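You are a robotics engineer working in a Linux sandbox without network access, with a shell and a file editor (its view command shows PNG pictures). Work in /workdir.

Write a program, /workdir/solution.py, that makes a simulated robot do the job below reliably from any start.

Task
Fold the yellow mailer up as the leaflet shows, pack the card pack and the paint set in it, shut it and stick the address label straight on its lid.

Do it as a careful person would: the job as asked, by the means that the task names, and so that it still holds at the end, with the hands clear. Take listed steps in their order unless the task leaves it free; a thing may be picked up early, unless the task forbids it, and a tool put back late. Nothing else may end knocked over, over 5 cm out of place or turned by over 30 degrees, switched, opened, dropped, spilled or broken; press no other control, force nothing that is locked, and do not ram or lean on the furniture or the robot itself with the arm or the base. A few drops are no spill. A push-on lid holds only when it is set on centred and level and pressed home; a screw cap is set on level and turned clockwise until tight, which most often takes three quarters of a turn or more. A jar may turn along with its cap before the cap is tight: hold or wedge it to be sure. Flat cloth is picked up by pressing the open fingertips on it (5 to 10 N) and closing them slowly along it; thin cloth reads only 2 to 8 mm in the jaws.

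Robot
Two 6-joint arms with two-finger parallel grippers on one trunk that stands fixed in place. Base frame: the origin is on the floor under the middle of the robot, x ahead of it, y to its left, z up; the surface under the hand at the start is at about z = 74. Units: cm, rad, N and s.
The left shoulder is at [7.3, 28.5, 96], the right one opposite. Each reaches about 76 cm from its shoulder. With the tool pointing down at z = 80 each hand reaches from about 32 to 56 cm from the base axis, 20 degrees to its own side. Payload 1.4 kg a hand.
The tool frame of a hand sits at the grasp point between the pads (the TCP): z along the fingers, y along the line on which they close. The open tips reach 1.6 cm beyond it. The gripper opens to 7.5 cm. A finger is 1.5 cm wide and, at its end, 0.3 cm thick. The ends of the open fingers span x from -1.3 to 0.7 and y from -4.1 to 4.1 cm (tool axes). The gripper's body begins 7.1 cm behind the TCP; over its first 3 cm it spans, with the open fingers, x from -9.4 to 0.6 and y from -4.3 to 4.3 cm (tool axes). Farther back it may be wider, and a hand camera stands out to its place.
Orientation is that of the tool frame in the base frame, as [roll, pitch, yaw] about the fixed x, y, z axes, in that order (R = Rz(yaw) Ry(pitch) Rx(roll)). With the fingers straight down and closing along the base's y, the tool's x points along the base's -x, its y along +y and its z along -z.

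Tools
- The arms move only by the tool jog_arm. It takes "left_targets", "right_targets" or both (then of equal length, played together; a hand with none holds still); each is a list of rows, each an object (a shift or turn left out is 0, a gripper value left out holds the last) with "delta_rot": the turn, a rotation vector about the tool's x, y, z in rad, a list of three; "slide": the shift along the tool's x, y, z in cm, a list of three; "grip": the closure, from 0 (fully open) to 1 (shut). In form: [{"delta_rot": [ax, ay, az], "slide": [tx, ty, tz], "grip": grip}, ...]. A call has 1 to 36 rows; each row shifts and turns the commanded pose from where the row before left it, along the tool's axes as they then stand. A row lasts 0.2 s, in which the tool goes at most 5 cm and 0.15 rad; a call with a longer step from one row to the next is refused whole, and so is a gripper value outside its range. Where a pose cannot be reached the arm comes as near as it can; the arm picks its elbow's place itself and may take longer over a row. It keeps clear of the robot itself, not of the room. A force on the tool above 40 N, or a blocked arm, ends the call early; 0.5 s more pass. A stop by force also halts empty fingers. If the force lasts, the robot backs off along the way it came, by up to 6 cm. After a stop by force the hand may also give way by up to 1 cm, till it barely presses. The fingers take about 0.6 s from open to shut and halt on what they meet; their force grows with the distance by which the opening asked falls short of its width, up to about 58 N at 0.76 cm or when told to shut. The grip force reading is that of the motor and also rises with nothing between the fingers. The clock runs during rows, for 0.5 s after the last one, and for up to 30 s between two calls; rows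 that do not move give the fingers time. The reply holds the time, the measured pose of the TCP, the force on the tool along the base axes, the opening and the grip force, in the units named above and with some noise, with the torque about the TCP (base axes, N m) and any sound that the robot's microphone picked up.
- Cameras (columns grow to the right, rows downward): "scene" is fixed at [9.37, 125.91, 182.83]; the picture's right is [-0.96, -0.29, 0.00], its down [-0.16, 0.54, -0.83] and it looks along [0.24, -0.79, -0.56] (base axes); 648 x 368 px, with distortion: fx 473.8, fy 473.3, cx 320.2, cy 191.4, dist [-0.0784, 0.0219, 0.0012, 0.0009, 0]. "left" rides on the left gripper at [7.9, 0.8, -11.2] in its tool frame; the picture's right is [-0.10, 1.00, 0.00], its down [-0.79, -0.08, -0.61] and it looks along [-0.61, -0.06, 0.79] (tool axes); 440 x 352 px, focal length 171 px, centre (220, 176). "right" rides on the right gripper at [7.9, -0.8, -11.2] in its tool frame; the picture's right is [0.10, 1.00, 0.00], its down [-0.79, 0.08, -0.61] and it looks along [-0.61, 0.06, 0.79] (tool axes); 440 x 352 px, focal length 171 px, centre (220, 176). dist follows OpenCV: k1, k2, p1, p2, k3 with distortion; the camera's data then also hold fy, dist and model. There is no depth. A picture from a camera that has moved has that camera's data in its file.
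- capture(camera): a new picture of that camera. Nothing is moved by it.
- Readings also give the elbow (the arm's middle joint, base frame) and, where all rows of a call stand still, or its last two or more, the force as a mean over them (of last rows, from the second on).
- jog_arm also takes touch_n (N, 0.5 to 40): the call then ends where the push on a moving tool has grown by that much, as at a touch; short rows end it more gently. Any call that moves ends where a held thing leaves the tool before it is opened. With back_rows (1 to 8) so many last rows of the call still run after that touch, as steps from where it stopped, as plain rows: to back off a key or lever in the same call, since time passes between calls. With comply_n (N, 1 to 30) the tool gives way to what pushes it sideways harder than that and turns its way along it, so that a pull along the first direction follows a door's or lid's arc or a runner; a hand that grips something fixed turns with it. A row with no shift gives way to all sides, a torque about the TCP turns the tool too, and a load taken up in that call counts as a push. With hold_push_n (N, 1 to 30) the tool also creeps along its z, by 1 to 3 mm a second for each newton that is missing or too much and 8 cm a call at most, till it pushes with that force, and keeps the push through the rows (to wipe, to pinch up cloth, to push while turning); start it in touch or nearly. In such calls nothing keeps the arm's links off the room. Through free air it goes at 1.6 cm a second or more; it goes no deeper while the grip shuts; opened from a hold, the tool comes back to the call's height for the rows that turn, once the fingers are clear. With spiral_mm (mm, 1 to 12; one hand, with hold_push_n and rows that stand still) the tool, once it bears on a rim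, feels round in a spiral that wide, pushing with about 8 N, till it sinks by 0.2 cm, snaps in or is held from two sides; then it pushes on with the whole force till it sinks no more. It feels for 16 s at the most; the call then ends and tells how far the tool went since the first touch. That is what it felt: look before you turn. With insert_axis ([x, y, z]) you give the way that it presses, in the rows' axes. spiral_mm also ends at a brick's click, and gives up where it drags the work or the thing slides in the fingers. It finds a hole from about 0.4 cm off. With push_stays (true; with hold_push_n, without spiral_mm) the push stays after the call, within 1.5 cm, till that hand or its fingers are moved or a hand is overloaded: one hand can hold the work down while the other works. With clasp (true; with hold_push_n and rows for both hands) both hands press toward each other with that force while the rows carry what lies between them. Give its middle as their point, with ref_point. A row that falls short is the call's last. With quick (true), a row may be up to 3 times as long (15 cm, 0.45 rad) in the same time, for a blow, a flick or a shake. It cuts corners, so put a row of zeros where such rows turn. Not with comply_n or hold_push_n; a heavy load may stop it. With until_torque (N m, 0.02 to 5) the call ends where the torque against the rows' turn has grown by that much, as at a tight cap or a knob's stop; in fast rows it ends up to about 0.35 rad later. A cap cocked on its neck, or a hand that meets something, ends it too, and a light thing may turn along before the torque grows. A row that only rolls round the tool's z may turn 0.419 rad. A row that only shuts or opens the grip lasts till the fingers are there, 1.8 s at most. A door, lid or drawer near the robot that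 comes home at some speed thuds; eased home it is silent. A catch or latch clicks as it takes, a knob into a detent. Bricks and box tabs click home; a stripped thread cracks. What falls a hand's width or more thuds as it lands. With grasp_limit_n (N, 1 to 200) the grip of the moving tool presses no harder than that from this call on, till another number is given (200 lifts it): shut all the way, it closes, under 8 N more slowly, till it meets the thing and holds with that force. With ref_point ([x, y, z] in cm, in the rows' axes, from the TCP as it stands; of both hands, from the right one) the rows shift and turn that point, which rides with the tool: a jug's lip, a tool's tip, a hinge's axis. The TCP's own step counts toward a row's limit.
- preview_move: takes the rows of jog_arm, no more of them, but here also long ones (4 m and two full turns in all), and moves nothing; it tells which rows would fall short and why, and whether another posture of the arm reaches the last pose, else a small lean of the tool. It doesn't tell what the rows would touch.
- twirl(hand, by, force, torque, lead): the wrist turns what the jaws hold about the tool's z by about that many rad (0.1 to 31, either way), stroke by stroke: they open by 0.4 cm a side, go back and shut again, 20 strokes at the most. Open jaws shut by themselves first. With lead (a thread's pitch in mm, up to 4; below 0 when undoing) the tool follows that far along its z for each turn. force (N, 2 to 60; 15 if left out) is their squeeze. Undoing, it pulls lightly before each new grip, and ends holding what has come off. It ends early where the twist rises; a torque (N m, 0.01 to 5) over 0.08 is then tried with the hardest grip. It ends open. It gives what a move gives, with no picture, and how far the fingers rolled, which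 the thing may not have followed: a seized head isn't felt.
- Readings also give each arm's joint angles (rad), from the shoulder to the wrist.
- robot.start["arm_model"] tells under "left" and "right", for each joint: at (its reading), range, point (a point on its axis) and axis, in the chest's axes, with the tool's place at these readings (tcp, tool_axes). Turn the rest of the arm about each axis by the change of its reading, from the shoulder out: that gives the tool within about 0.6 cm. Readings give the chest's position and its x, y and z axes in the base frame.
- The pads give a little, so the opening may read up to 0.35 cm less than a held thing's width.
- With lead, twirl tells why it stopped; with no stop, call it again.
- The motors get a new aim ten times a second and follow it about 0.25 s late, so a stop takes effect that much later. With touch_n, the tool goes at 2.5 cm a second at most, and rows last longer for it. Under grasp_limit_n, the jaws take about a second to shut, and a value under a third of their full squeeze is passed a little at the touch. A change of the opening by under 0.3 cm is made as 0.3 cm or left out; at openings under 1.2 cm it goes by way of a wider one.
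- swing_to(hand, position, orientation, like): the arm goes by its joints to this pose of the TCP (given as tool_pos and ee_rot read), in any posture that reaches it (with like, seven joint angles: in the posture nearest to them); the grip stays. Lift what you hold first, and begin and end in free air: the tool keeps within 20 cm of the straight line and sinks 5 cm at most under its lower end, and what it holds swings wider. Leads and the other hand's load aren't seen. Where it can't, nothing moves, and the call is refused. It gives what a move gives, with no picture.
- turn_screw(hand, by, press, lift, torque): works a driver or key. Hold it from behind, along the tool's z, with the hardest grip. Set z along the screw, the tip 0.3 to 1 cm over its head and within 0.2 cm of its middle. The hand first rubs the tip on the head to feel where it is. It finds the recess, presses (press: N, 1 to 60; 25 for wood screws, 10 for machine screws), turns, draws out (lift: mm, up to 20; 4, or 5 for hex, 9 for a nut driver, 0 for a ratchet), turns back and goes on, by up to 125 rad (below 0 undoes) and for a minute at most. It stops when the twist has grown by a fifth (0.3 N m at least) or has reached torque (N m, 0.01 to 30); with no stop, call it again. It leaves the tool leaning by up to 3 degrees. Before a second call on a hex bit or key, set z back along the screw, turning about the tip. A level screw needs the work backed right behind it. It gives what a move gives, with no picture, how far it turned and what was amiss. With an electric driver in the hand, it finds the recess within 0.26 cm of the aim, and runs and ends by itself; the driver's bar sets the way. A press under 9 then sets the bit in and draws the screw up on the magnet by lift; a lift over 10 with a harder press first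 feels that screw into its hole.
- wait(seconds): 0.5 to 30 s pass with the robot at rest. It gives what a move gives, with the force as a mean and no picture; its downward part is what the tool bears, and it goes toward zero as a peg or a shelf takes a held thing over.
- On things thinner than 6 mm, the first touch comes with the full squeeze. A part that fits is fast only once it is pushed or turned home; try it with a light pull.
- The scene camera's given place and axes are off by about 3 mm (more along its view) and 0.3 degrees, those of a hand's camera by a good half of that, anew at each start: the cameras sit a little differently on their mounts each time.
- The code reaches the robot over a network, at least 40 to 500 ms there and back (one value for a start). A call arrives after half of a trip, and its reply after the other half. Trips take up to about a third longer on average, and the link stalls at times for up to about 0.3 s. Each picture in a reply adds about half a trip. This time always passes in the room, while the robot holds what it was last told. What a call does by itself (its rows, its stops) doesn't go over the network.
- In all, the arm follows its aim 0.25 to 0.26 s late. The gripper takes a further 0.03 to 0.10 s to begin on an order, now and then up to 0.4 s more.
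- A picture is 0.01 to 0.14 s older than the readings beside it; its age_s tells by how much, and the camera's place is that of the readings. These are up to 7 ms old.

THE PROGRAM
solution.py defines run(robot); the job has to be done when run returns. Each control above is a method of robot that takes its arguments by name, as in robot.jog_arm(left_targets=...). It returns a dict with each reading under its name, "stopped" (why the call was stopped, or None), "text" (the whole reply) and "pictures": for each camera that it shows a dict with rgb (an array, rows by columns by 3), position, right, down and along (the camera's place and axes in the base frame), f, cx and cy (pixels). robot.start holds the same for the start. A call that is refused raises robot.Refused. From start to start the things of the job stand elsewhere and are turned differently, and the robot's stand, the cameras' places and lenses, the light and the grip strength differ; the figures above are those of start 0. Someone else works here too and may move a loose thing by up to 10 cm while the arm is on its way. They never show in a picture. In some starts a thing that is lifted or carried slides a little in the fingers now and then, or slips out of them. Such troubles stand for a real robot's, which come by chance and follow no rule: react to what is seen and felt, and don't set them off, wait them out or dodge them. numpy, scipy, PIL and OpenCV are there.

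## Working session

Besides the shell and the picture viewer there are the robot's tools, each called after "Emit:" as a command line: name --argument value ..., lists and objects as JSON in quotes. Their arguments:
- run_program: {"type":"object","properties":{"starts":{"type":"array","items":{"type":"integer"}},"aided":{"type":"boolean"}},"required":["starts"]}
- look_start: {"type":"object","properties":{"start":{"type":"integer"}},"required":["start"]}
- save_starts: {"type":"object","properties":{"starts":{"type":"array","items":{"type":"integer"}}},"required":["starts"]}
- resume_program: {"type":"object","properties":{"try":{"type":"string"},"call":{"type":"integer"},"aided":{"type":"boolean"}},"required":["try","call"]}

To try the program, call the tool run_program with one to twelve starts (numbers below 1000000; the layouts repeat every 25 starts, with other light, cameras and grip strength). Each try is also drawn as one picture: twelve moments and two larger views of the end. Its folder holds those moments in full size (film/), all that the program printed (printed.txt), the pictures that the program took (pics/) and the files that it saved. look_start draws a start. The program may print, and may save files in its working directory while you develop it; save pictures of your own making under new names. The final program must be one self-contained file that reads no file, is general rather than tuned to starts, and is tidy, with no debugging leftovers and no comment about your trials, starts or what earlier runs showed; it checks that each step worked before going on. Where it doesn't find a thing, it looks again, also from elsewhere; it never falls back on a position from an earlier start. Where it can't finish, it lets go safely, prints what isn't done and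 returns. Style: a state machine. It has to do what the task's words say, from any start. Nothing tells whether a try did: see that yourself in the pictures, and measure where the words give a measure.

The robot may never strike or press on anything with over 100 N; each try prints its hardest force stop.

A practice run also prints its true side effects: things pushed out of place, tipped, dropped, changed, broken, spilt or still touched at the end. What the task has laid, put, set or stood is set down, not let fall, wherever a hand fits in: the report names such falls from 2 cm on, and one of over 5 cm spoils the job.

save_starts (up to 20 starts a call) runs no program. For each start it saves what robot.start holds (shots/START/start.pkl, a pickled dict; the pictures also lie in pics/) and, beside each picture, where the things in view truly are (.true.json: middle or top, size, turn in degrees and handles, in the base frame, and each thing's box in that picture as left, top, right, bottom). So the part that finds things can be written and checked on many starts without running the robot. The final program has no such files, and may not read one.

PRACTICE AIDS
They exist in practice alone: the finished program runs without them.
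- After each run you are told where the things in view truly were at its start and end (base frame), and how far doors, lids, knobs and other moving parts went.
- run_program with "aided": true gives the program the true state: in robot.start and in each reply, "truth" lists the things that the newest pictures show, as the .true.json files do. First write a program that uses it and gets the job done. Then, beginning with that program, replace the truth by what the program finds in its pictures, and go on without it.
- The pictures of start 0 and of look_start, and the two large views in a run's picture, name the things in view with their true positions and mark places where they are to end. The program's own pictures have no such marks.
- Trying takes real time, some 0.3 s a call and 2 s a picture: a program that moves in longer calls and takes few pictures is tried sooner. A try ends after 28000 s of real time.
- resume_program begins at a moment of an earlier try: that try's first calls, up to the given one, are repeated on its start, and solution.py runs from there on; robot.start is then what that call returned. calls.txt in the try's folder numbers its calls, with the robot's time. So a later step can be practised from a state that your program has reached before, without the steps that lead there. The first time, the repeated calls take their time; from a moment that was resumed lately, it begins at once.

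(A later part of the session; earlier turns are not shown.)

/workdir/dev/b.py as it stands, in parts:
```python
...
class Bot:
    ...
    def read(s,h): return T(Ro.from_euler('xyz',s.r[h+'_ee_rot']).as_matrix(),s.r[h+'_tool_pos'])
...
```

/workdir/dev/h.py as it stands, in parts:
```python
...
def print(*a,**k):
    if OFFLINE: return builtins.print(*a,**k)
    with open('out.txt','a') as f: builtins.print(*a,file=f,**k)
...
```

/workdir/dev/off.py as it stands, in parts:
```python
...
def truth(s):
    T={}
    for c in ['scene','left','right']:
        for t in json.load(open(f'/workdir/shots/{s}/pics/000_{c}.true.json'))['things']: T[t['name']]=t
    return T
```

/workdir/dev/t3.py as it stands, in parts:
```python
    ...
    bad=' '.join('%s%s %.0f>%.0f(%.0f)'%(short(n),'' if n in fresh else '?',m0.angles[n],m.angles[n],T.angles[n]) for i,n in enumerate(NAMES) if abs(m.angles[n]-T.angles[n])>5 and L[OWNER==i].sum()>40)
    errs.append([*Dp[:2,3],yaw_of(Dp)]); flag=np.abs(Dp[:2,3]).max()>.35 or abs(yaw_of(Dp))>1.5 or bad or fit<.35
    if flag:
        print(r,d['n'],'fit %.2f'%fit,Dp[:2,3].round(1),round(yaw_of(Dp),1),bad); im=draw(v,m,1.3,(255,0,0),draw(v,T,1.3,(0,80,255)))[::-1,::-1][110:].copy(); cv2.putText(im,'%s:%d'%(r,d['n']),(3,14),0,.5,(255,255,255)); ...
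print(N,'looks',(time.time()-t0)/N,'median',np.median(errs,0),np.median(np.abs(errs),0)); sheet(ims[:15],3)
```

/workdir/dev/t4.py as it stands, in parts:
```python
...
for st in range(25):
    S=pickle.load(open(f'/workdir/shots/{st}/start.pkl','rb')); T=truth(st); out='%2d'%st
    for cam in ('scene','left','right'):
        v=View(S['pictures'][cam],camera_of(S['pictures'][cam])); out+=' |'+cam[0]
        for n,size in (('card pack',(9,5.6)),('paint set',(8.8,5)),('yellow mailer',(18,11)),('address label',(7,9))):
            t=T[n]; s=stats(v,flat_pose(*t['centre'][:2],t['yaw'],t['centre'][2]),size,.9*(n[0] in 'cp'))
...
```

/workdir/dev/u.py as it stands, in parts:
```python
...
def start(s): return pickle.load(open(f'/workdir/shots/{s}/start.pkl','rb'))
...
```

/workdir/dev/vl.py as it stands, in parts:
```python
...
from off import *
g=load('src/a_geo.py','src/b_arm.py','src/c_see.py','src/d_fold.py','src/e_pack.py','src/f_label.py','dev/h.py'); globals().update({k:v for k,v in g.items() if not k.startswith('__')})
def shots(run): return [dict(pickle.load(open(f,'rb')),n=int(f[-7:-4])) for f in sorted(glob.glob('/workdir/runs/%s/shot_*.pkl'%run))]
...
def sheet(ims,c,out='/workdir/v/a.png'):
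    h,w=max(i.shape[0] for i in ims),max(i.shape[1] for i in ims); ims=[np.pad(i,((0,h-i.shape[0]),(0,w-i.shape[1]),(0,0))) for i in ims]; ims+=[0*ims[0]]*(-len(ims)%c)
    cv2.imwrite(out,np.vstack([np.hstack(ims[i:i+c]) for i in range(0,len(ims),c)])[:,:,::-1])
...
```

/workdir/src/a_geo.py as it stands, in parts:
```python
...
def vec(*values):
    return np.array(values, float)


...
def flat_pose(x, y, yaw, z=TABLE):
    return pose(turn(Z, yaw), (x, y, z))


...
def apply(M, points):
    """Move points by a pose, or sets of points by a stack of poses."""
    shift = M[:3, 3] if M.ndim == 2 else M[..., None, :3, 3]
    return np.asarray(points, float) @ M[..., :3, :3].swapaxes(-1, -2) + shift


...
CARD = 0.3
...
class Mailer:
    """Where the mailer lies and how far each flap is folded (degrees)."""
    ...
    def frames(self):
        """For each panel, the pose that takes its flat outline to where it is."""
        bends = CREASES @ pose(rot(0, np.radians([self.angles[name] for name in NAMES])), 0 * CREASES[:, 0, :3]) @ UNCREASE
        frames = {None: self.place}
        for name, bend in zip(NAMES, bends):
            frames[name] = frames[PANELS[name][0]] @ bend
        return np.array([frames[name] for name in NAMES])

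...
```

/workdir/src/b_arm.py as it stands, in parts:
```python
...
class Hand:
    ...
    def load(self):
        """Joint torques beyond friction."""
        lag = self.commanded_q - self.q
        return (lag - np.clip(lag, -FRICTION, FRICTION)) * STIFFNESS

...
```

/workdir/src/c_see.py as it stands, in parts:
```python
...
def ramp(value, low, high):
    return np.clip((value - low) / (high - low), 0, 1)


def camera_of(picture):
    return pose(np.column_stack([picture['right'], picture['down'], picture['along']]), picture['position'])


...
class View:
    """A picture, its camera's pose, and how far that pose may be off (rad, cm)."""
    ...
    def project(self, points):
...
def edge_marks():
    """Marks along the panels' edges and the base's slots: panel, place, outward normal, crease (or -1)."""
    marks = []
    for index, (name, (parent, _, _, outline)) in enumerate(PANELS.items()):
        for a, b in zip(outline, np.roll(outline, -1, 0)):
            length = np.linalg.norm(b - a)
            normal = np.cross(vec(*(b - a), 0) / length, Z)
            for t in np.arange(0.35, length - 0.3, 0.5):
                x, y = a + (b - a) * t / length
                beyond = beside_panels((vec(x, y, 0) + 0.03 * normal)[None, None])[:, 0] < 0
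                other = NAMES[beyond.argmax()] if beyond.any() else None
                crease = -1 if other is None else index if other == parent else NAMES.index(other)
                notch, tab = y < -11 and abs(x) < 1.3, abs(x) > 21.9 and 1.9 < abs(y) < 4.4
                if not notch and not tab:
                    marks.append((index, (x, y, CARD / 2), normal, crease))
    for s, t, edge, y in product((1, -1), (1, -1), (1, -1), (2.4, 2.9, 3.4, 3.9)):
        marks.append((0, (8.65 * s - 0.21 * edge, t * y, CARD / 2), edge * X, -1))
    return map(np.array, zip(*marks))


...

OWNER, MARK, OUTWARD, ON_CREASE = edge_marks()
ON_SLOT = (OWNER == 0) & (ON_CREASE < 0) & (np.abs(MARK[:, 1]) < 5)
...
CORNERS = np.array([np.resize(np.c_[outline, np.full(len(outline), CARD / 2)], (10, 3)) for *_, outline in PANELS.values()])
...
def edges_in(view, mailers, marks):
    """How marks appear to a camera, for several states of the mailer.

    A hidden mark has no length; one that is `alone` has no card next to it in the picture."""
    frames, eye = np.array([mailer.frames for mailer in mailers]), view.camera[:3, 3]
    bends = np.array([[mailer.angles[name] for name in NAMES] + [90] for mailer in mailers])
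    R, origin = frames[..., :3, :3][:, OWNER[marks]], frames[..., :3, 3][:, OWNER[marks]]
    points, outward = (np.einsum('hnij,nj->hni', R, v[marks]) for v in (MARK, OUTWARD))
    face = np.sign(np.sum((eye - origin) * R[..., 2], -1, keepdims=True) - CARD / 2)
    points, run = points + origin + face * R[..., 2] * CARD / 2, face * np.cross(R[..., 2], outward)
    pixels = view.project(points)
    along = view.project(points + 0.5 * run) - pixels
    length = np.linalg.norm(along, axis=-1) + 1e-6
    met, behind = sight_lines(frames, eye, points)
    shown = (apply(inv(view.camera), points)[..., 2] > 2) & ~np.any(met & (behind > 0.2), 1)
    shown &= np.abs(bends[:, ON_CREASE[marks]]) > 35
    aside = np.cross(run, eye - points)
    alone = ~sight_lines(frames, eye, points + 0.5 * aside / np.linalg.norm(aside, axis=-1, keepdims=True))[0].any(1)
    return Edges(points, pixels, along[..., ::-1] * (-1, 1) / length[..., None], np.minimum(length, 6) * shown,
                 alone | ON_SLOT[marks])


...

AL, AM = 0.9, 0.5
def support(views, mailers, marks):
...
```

View /workdir/v/a.png

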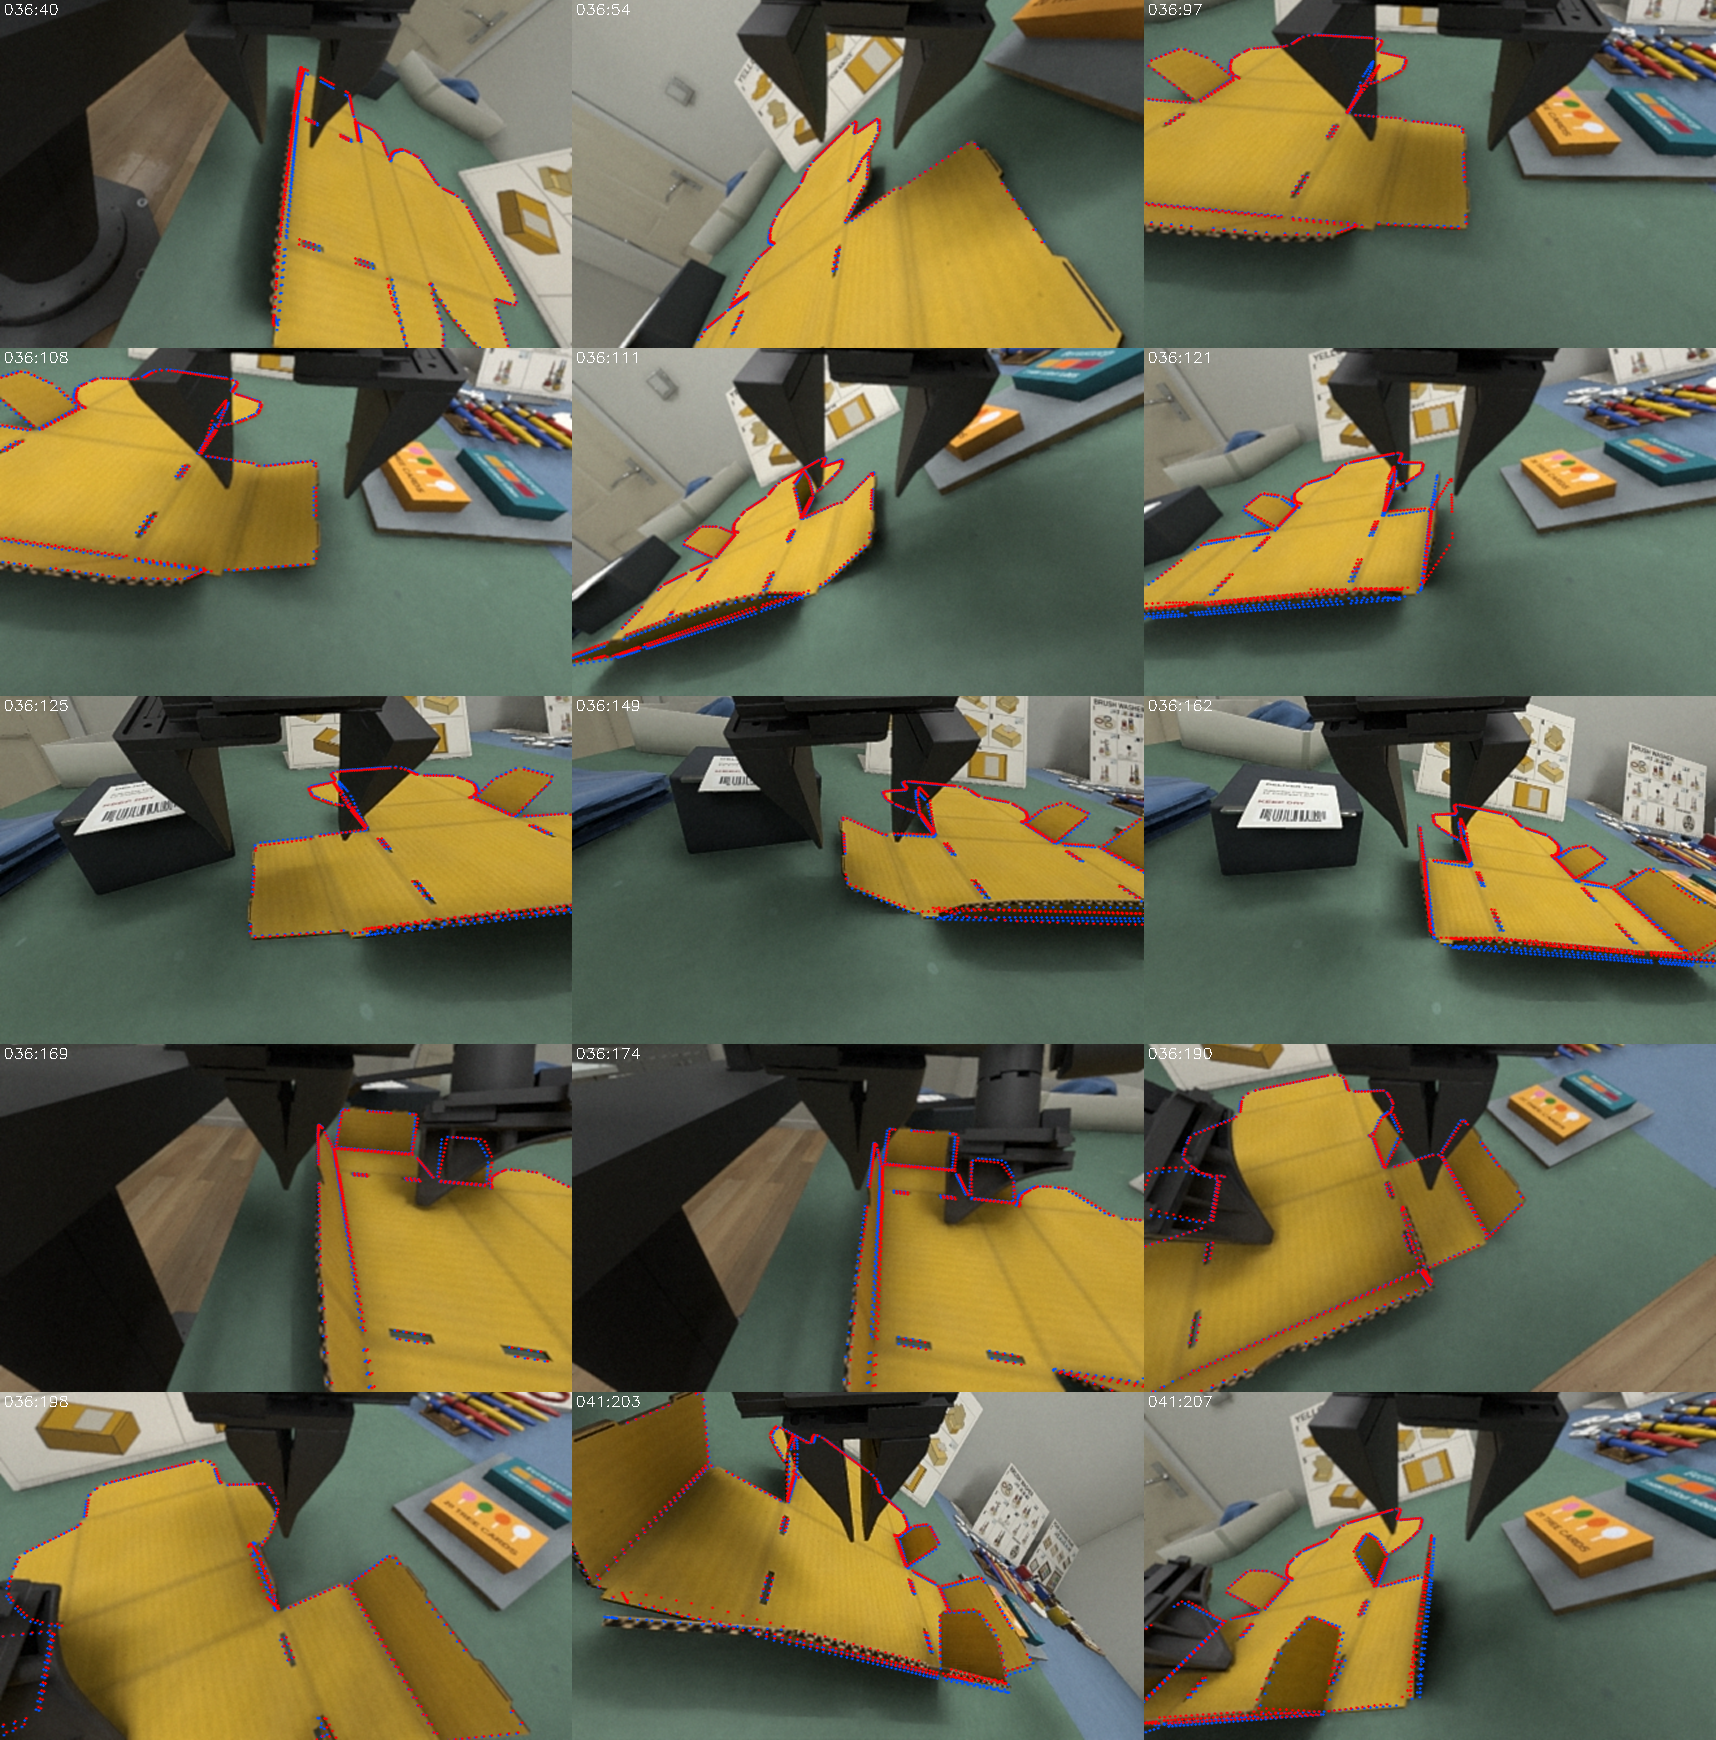

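```bash
cd /workdir; python3 - <<'E'
s=open('src/c_see.py').read()
s=s.replace('''    aside = np.cross(run, eye - points)
''','''    sight = (eye - points) / np.linalg.norm(eye - points, axis=-1, keepdims=True)
    creased = frames[..., :3, 2][:, np.where(ON_CREASE < 0, OWNER, NEIGHBOUR)[marks]]
    shown = shown * ramp(np.minimum(*(np.abs(np.sum(sight * normal, -1)) for normal in (R[..., 2], creased))), E0, E1)
    shown = shown * np.where(face[..., 0] * R[..., 2, 2] < -0.2, DN, 1)
    aside = np.cross(run, sight)
''')
s=s.replace("marks.append((index, (x, y, CARD / 2), normal, crease))","marks.append((index, (x, y, CARD / 2), normal, crease, beyond.argmax()))").replace("edge * X, -1))","edge * X, -1, 0))").replace("OWNER, MARK, OUTWARD, ON_CREASE =","OWNER, MARK, OUTWARD, ON_CREASE, NEIGHBOUR =")
s=s.replace("AL, AM = 0.9, 0.5","AL, AM, E0, E1, DN = 0.9, 0.5, 0.08, 0.3, 0.5")
open('src/c_see.py','w').write(s)
s=open('dev/t3.py').read()
s=s.replace("or fit<.35","").replace("        print(r,","        if not os.environ.get('Q'): print(r,").replace("; im=draw","\n        im=draw")
s=s.replace("print(N,'looks'","print(os.environ.get('SET'),'flag',len(ims),'big',(np.abs(np.array(errs)*(1,1,.25)).max(1)>.5).sum(),'ang',NB,'fit',np.quantile(FITS,(.05,.5)),N,'looks'").replace("N=0","N=0; NB=0; FITS=[]").replace("    errs.append","    NB+=bad.count('>'); FITS.append(fit); errs.append")
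open('dev/t3.py','w').write(s)
E
cd dev; (for s in "AL=0;AM=0" "AL=.9;AM=.5" "AL=.5;AM=0;DN=1"; do SET="$s" Q=1 python3 t3.py; done) & (for s in "AL=.5;AM=0" "AL=.5;AM=0;E0=.15;E1=.35" "AL=.5;AM=0;E0=0;E1=.2"; do SET="$s" Q=1 python3 t3.py; done); wait
```

```text
AL=.5;AM=0 flag 29 big 11 ang 30 fit [0.21 0.48] 77 looks 0.34420811975157106 median [-0.02  0.1  -0.05] [0.14 0.14 0.24]
AL=0;AM=0 flag 31 big 10 ang 29 fit [0.32 0.54] 77 looks 0.36361017474880464 median [-0.01  0.11 -0.02] [0.14 0.15 0.23]
AL=.5;AM=0;E0=.15;E1=.35 flag 29 big 10 ang 31 fit [0.23 0.5 ] 77 looks 0.34594398659545106 median [-0.    0.09 -0.02] [0.13 0.14 0.21]
AL=.9;AM=.5 flag 26 big 8 ang 28 fit [0.1 0.4] 77 looks 0.3445325486071698 median [-0.    0.08 -0.08] [0.11 0.11 0.22]
AL=.5;AM=0;E0=0;E1=.2 flag 37 big 10 ang 45 fit [0.21 0.48] 77 looks 0.35419078306718305 median [-0.02  0.09 -0.03] [0.14 0.13 0.26]
AL=.5;AM=0;DN=1 flag 30 big 11 ang 31 fit [0.21 0.48] 77 looks 0.35519551301931407 median [-0.01  0.09 -0.04] [0.13 0.14 0.27]
```

```bash
cd /workdir/dev; python3 t3.py | cut -c1-150
```

```text
036 40 fit 0.31 [ 0.  -0.4] -0.3 Ro 1>6(1)
036 121 fit 0.31 [0.1 0.8] 0.9 
036 162 fit 0.40 [-0.   0.8] -1.0 
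036 169 fit 0.26 [-0.   0.1] 0.2 Li 73>77(69)
036 174 fit 0.28 [0.  0.5] 0.3 
041 233 fit 0.46 [0.2 0.2] 0.2 Ri 36>33(43)
041 249 fit 0.39 [0.2 0.1] 0.4 Rfe 95>77(89)
041 260 fit 0.38 [0.2 0.1] 0.2 ba? 37>33(39)
041 263 fit 0.38 [ 0.4 -0. ] 0.2 ba? 36>34(39) Rfe 83>76(89) Ro 57>54(48) Ri 45>37(43)
041 297 fit 0.28 [-0.1 -0.6] -1.8 fr? 78>93(83) ba? 87>87(92) Lbe 67>70(63)
041 300 fit 0.36 [ 0.4 -1.2] -1.6 fr? 76>98(83) ba? 99>83(92) Lbe 68>78(63)
041 303 fit 0.49 [0.1 0. ] 0.1 Ri 115>106(128)
041 308 fit 0.48 [-0.1  0.3] 0.8 Ri 118>108(126)
041 311 fit 0.48 [-0.2  0.1] -0.4 Lo 0>6(0)
060 326 fit 0.43 [ 0.1 -0.1] -0.1 Lo 0>5(0)
060 334 fit 0.46 [-0.2  0. ] -0.4 Lfe 85>100(94) Lo 0>5(0)
060 339 fit 0.53 [-0.2  0.1] 0.0 Lfe 98>100(94)
060 353 fit 0.36 [0.2 0.1] -0.2 Lfe? 74>87(94) Lbe? 97>99(94)
060 370 fit -0.02 [0.3 0.4] 0.4 
063 439 fit 0.00 [-0.4 -0.4] -1.2 
063 472 fit 0.34 [0.  0.4] -0.8 
063 481 fit 0.05 [-0.9  0.3] -0.3 fr 89>84(89)
063 491 fit 0.34 [-0.1  0.6] -0.0 
063 507 fit 0.40 [ 0.5 -0.2] 0.4 
067 557 fit 0.60 [-0.3 -0. ] -0.0 tu 75>75(88)
067 583 fit 0.41 [-0.2  0.1] 0.1 tu 107>107(89) Rw 99>101(89)
None flag 26 big 8 ang 28 fit [0.1 0.4] 77 looks 0.36317645110093155 median [-0.    0.08 -0.08] [0.11 0.11 0.22]
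```

View /workdir/v/a.png

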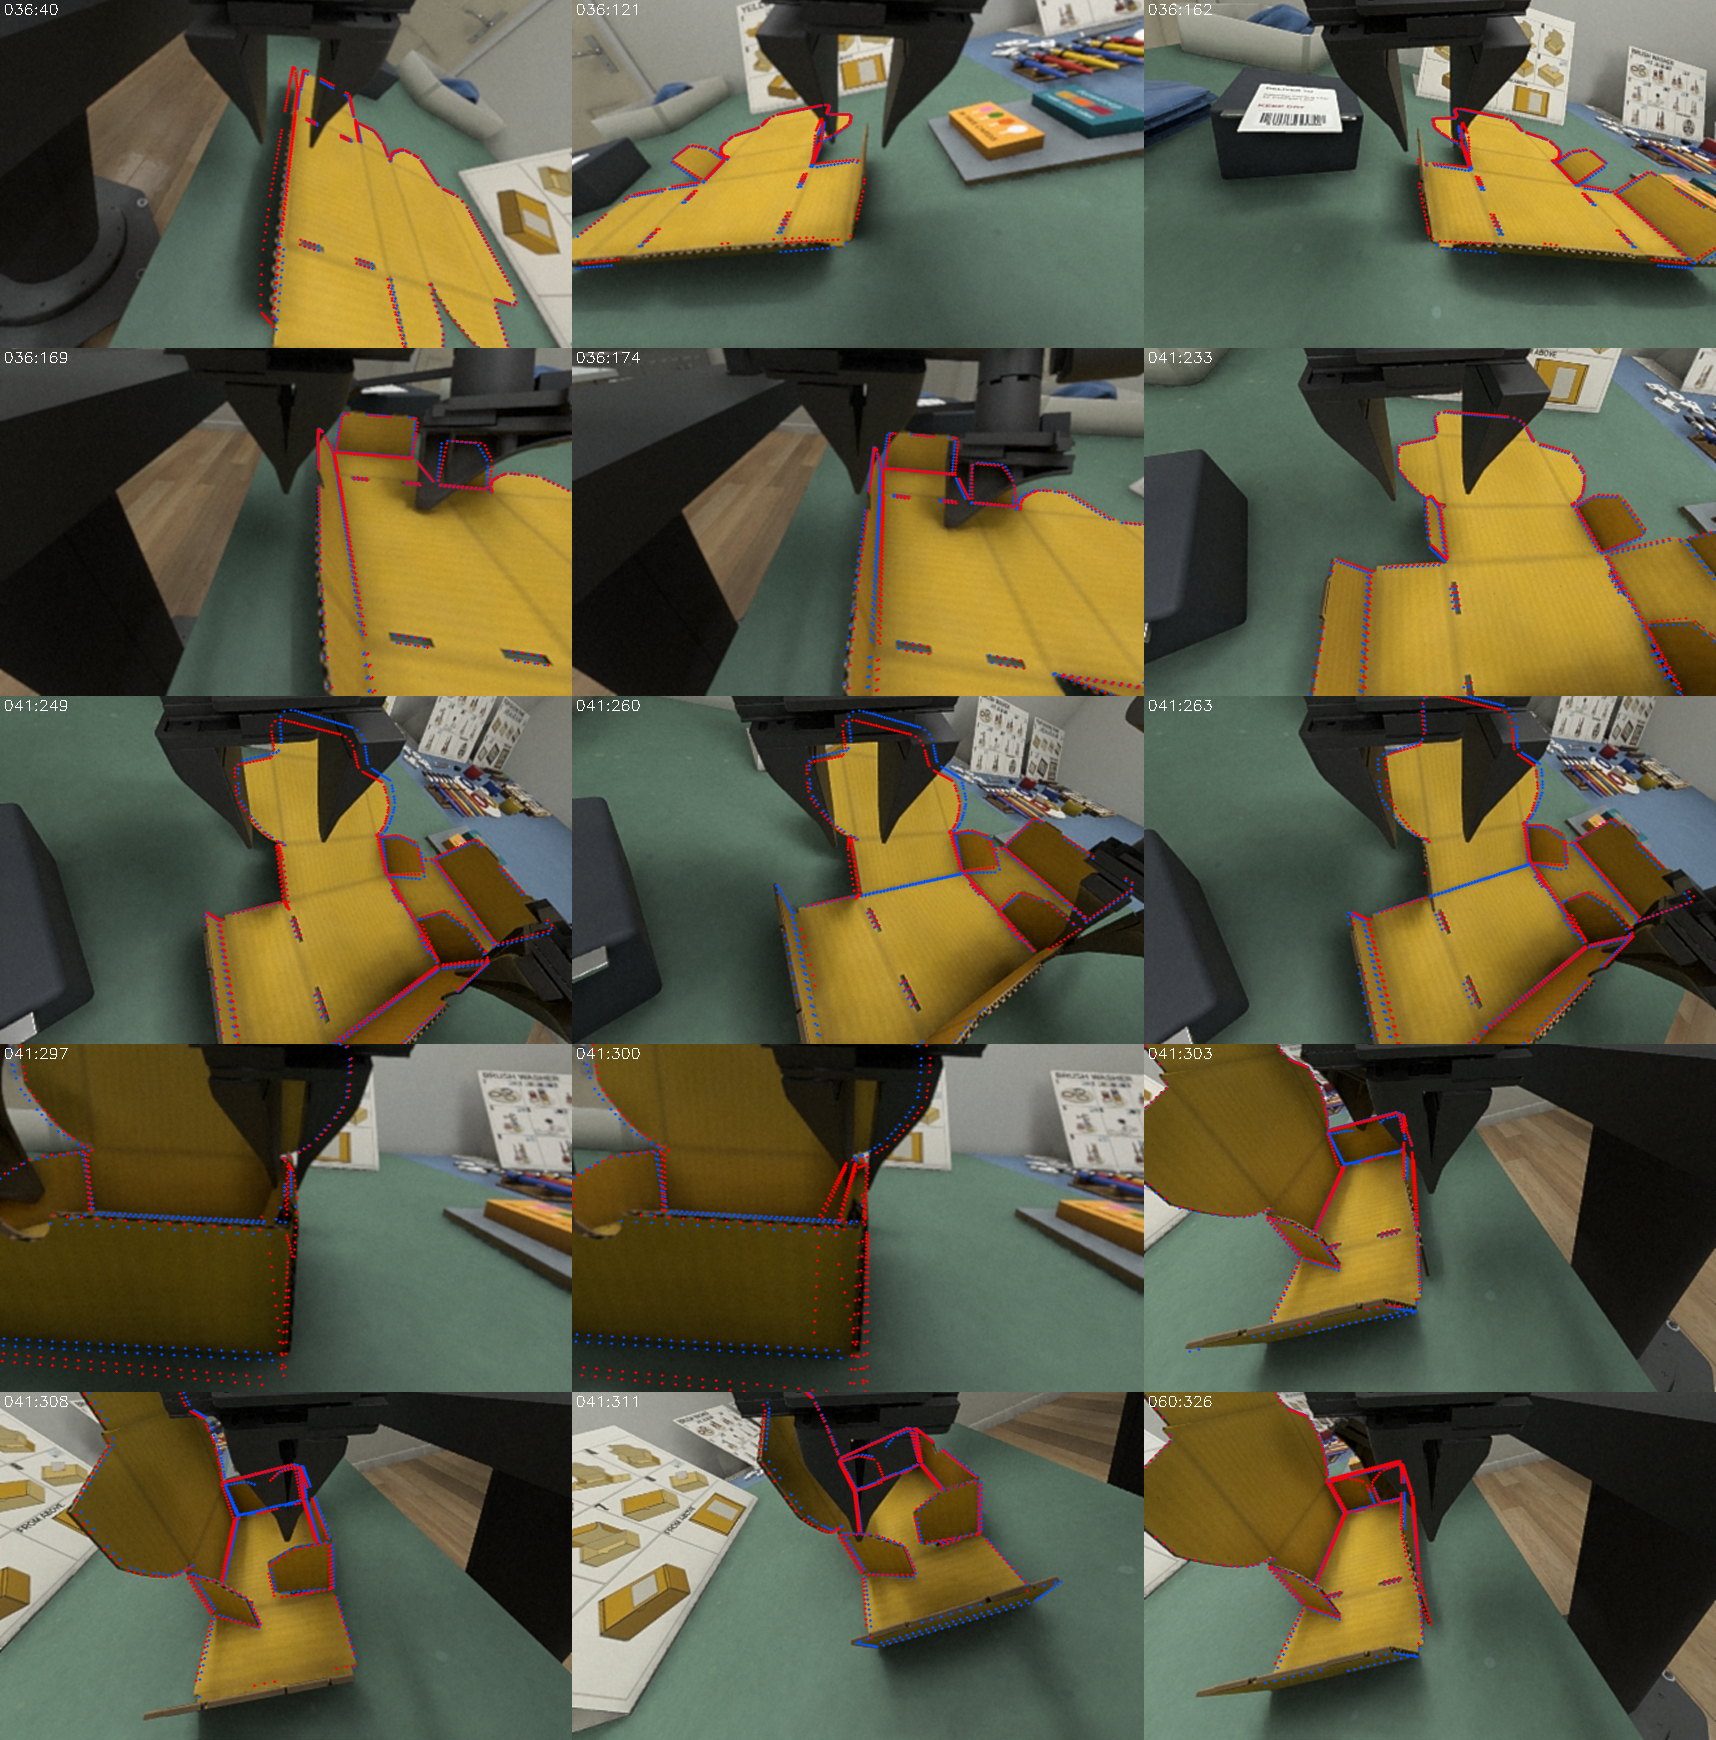

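```bash
cd /workdir; grep -n -i "drag\|slide(" dev/*.py dev/src_bak1/* | grep -v "'slide'" | head -20; grep -l -i "drag" runs/*/out.txt runs/*/printed.txt 2>/dev/null | head; cat dev/e2.py | head -30
```

```text
dev/d_old.py:227:    # -- dragging the mailer
dev/d_old.py:229:    def plan_drag(self, places):
dev/d_old.py:239:        return self.choose(ways, ['table', 'base'], 'drag the mailer', partner=False)
dev/d_old.py:241:    def drag(self, way, force=7):
dev/x4.py:11:def s_drag(job,*p):
dev/x4.py:12:    w=job.plan_drag([flat_pose(*p)]); job.drag(w); print('thinks',job.mailer.place[:2,3],yaw_of(job.mailer.place)); done(job,w.hand,'drag')
dev/x4.py:31:PLANS={0:[lambda j,L,R:s_drag(j,41,0,-92),s_front],
dev/x4.py:32: 1:[lambda j,L,R:s_drag(j,37.5,-2.5,-113),lambda j,L,R:s_back(j,R,1)],
runs/024_start1/out.txt
runs/024_start26/out.txt
def run(robot):
    b=Bot(robot); B=b.box(); rng=np.random.default_rng(1)
    G=np.array([[x,y,0] for x,y in [(-22,5),(-22,-5),(22,5),(22,-5),(14,-11),(-14,-11),(14,11),(-14,11),(13,20),(-13,20),(7,29),(-7,29)]])
    b.jgo({'right':T(DOWN,[25,-45,100]),'left':T(DOWN,[25,45,100])})
    for h in ['left','right']:
        s=SIDE[h]; p=robot.start['pictures'][h]
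        r=robot.start; mount=inv(T(Ro.from_euler('xyz',r[h+'_ee_rot']).as_matrix(),r[h+'_tool_pos']))@T(np.column_stack([p['right'],p['down'],p['along']]),p['position'])
        n=0
        while n<22:
            z=unit([rng.uniform(-.4,1.2),rng.uniform(-1.3,1.3),-1]); a=rng.uniform(-np.pi,np.pi)
            M=T(aim(z,x=V(np.cos(a),np.sin(a),0)),ap(B,[rng.uniform(-16,16),rng.uniform(-12,14),rng.uniform(10,17)]))
            if ik(h,M)[1]<0.15: continue
            C=M@mount
            if C[2,3]<90 or C[0,3]<22: continue
            Q=ap(inv(C)@B,G); uv=Q[:,:2]/Q[:,2:]*171
            if ((Q[:,2]>0)&(abs(uv[:,0])<215)&(uv[:,1]>-170)&(uv[:,1]<50)).sum()<8: continue
            q0=ik(h,b.cmd[h])[0];q1=ik(h,M)[0]
            P=[fk(h,q0+(q1-q0)*t) for t in np.linspace(0,1,12)]
            if min(m[2,3] for m in P)<83.5 or min((m@mount)[0,3] for m in P if (m@mount)[2,3]<104 or m is P[-1])<(15 if n==0 else 20): continue
            b.jgo({h:M},say=False); b.cap(h); n+=1
        b.jgo({h:T(DOWN,[25,45*s,100])})
```

```bash
cd /workdir; sed -n 225,256p dev/d_old.py; grep -B12 -m1 "=> drag" runs/024_start1/out.txt | cut -c1-200; grep -B12 -m1 "=> drag" runs/024_start26/out.txt | cut -c1-200
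```

```text
        self.let_go(way.hand)

    # -- dragging the mailer

    def plan_drag(self, places):
        """Two fingertips on the base that can take the mailer through these places."""
        states = [self.mailer] + [self.mailer.but(place=place) for place in places]
        ways = []
        for hand, (x, y), roll, slant in product(self.hands.values(), ((0, 0), (4, -2), (-4, -2), (4, 2), (-4, 2)),
                                                 range(0, 360, 30), (0, 15, -15, 30, -30)):
            grasp = tip_at(turn(Z, roll) @ turn(Y, slant) @ aim(-Z, X), (x, y, CARD + 0.4 * abs(sind(slant))))
            keys = [(state.place @ grasp, 6, state) for state in states]
            keys.insert(0, (shifted(keys[0][0], 6 * Z), 6, self.mailer))
            ways.append(Way(hand, keys, (grasp, places), abs(slant) / 40 + np.hypot(x, y) / 20))
        return self.choose(ways, ['table', 'base'], 'drag the mailer', partner=False)

    def drag(self, way, force=7):
        hand, (grasp, places) = way.hand, way.settings
        self.arrive(way, 6)
        M = self.mailer.place @ grasp
        self.move(hand, shifted(M, 0.7 * Z))
        self.settle(hand)
        self.move(hand, M, pressing(M, 6, -force * Z), speed=0.7)
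        for place in places:
            goal = place @ grasp
            pull = goal[:3, 3] - hand.target.pose[:3, 3]
            push = force * (0.5 * pull / max(np.linalg.norm(pull), 2) - Z)
            self.move(hand, pressing(blend(hand.target.pose, goal, 0.05), 6, push), pressing(goal, 6, push), speed=1.0, spin=0.05)
        M = hand.pose
        self.mailer = self.mailer.but(place=flat_pose(*(M @ inv(grasp))[:2, 3], yaw_of(M @ inv(grasp))))
        M = self.mailer.place @ grasp
        self.move(hand, pressing(M, 6, -force * Z), M, shifted(M, 7 * Z))
 > drag the mailer left (xy 0.0 0.0 yaw -90 tilt 0, (xy 41.0 0.0 yaw -92 tilt 0)) ease [8.6 4.5 4.5]
#1 2s r [30.9 -6.4 19.5] miss [ 0.07 -0.1 0. ] 0.3° F [-0. 2. 1.] o7.50 
#2 4s l [-0.1 -0. 6.5] miss [-0.12 -0.02 0.19] 0.6° F [-0. -0. 0.] o6.01 
#4 5s l [-0.1 0.1 1.1] miss [-0.09 0.06 0.08] 0.4° F [-0. 1. 2.] o6.01 
#5 6s l [0. 0.1 1.1] miss [0.03 0.06 0.09] 0.4° F [-1. -2. 1.] o6.01 
#6 8s l [-0. 0. 0.4] miss [-0.02 0. 0.12] 0.1° F [-1. -1. 9.] o6.01 
#7 10s l [1.5 4.1 0.5] miss [ 0.01 -0.18 0.15] 0.5° F [-3. -8. 7.] o6.01 |box 1.2 2.8 -0.1 -1° t0 
#8 12s l [-0. -0.2 6.9] miss [-0.04 -0.18 -0.39] 0.5° F [1. 2. 0.] o6.01 |box -0.3 -1.3 -0.1 3° t0 
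thinks [40.82 -0.01] -91.56926315611885
 => drag  [39.5  0.3] -89
 > drag the mailer left (xy 0.0 0.0 yaw -90 tilt 0, (xy 37.5 -2.5 yaw -113 tilt 0)) ease [8.6 4.5 4.5]
#1 2s r [30.9 -6.3 19.5] miss [ 0.06 -0.01 0.04] 0.2° F [-0. 2. 1.] o7.50 
#2 4s l [-0.1 -0. 6.4] miss [-0.12 -0.03 0.1 ] 0.6° F [-3. -4. 0.] o6.00 
#4 5s l [-0. 0.1 1.1] miss [-0.01 0.09 0.12] 0.3° F [-1. -0. 1.] o6.00 
#5 6s l [-0.1 -0.1 1. ] miss [-0.09 -0.09 -0.04] 0.4° F [-2. -1. 0.] o6.00 
#6 7s l [-0.1 -0.1 0.8] miss [-0.06 -0.09 -0.19] 0.0° F [ 1. 3. -1.] o6.00 
#7 8s l [-0.1 -0.2 0.9] miss [-0.07 -0.17 -0.09] 0.3° F [ 0. 1. -1.] o6.00 
#8 9s l [0.1 0.1 0.4] miss [0.08 0.08 0.12] 0.5° F [-1. -0. 9.] o5.98 
#9 11s l [4. 0.6 0.4] miss [ 0.06 -0.08 0.13] 1.1° F [-7. -3. 8.] o6.02 |box 2.4 0.9 -0.1 -5° t0 
#10 13s l [-0.2 -0.2 6.8] miss [-0.16 -0.23 -0.48] 0.7° F [-1. -1. -1.] o6.00 |box -1.6 -0.3 -0.1 19° t0 
thinks [37.42 -2.57] -111.86033788289103
 => drag  [37.7 -1. ] -93
```

```bash
cd /workdir/dev; cat > t5.py <<'E'
from vl import *
ims=[]; k=3
xs,ys=np.arange(82,10,-1/k),np.arange(62,-62,-1/k)
Gd=np.stack([*np.meshgrid(xs,ys,indexing='ij'),np.full((len(xs),len(ys)),74.)],-1)
px=lambda P:np.c_[(62-P[:,1])*k,(82-P[:,0])*k].round().astype(np.int32)
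for st in range(25):
    S=pickle.load(open(f'/workdir/shots/{st}/start.pkl','rb')); T=truth(st); v=View(S['pictures']['scene'],camera_of(S['pictures']['scene'])); p=v.project(Gd).astype(np.float32)
    im=cv2.remap(v.picture['rgb'],p[...,0],p[...,1],cv2.INTER_LINEAR)
    t=T['yellow mailer']
    for M,c in ((flat_pose(39,0,-90),(255,255,255)),(flat_pose(*t['centre'][:2],t['yaw']),(255,0,0))):
        for P in apply(Mailer(M).frames,CORNERS)[[0,1,2,3,4,10,16]]: cv2.polylines(im,[px(P)],True,c,1)
    L=flat_pose(*T['address label']['centre'][:2],T['address label']['yaw']); cv2.polylines(im,[px(apply(L,[(-6,-2.1,0),(6,-2.1,0),(6,9.7,0),(-6,9.7,0)]))],True,(0,255,255),1)
    a,b=T['card pack'],T['paint set']; B=flat_pose(*((vec(*a['centre'])+b['centre'])/2)[:2],a['yaw']-3.5); cv2.polylines(im,[px(apply(B,[(-6.5,-10.5,0),(6.5,-10.5,0),(6.5,10.5,0),(-6.5,10.5,0)]))],True,(255,0,255),1)
    cv2.putText(im,str(st),(3,18),0,.7,(0,0,255),2); ims.append(im)
sheet(ims,5)
E
python3 t5.py
```

```text
(no output)
```

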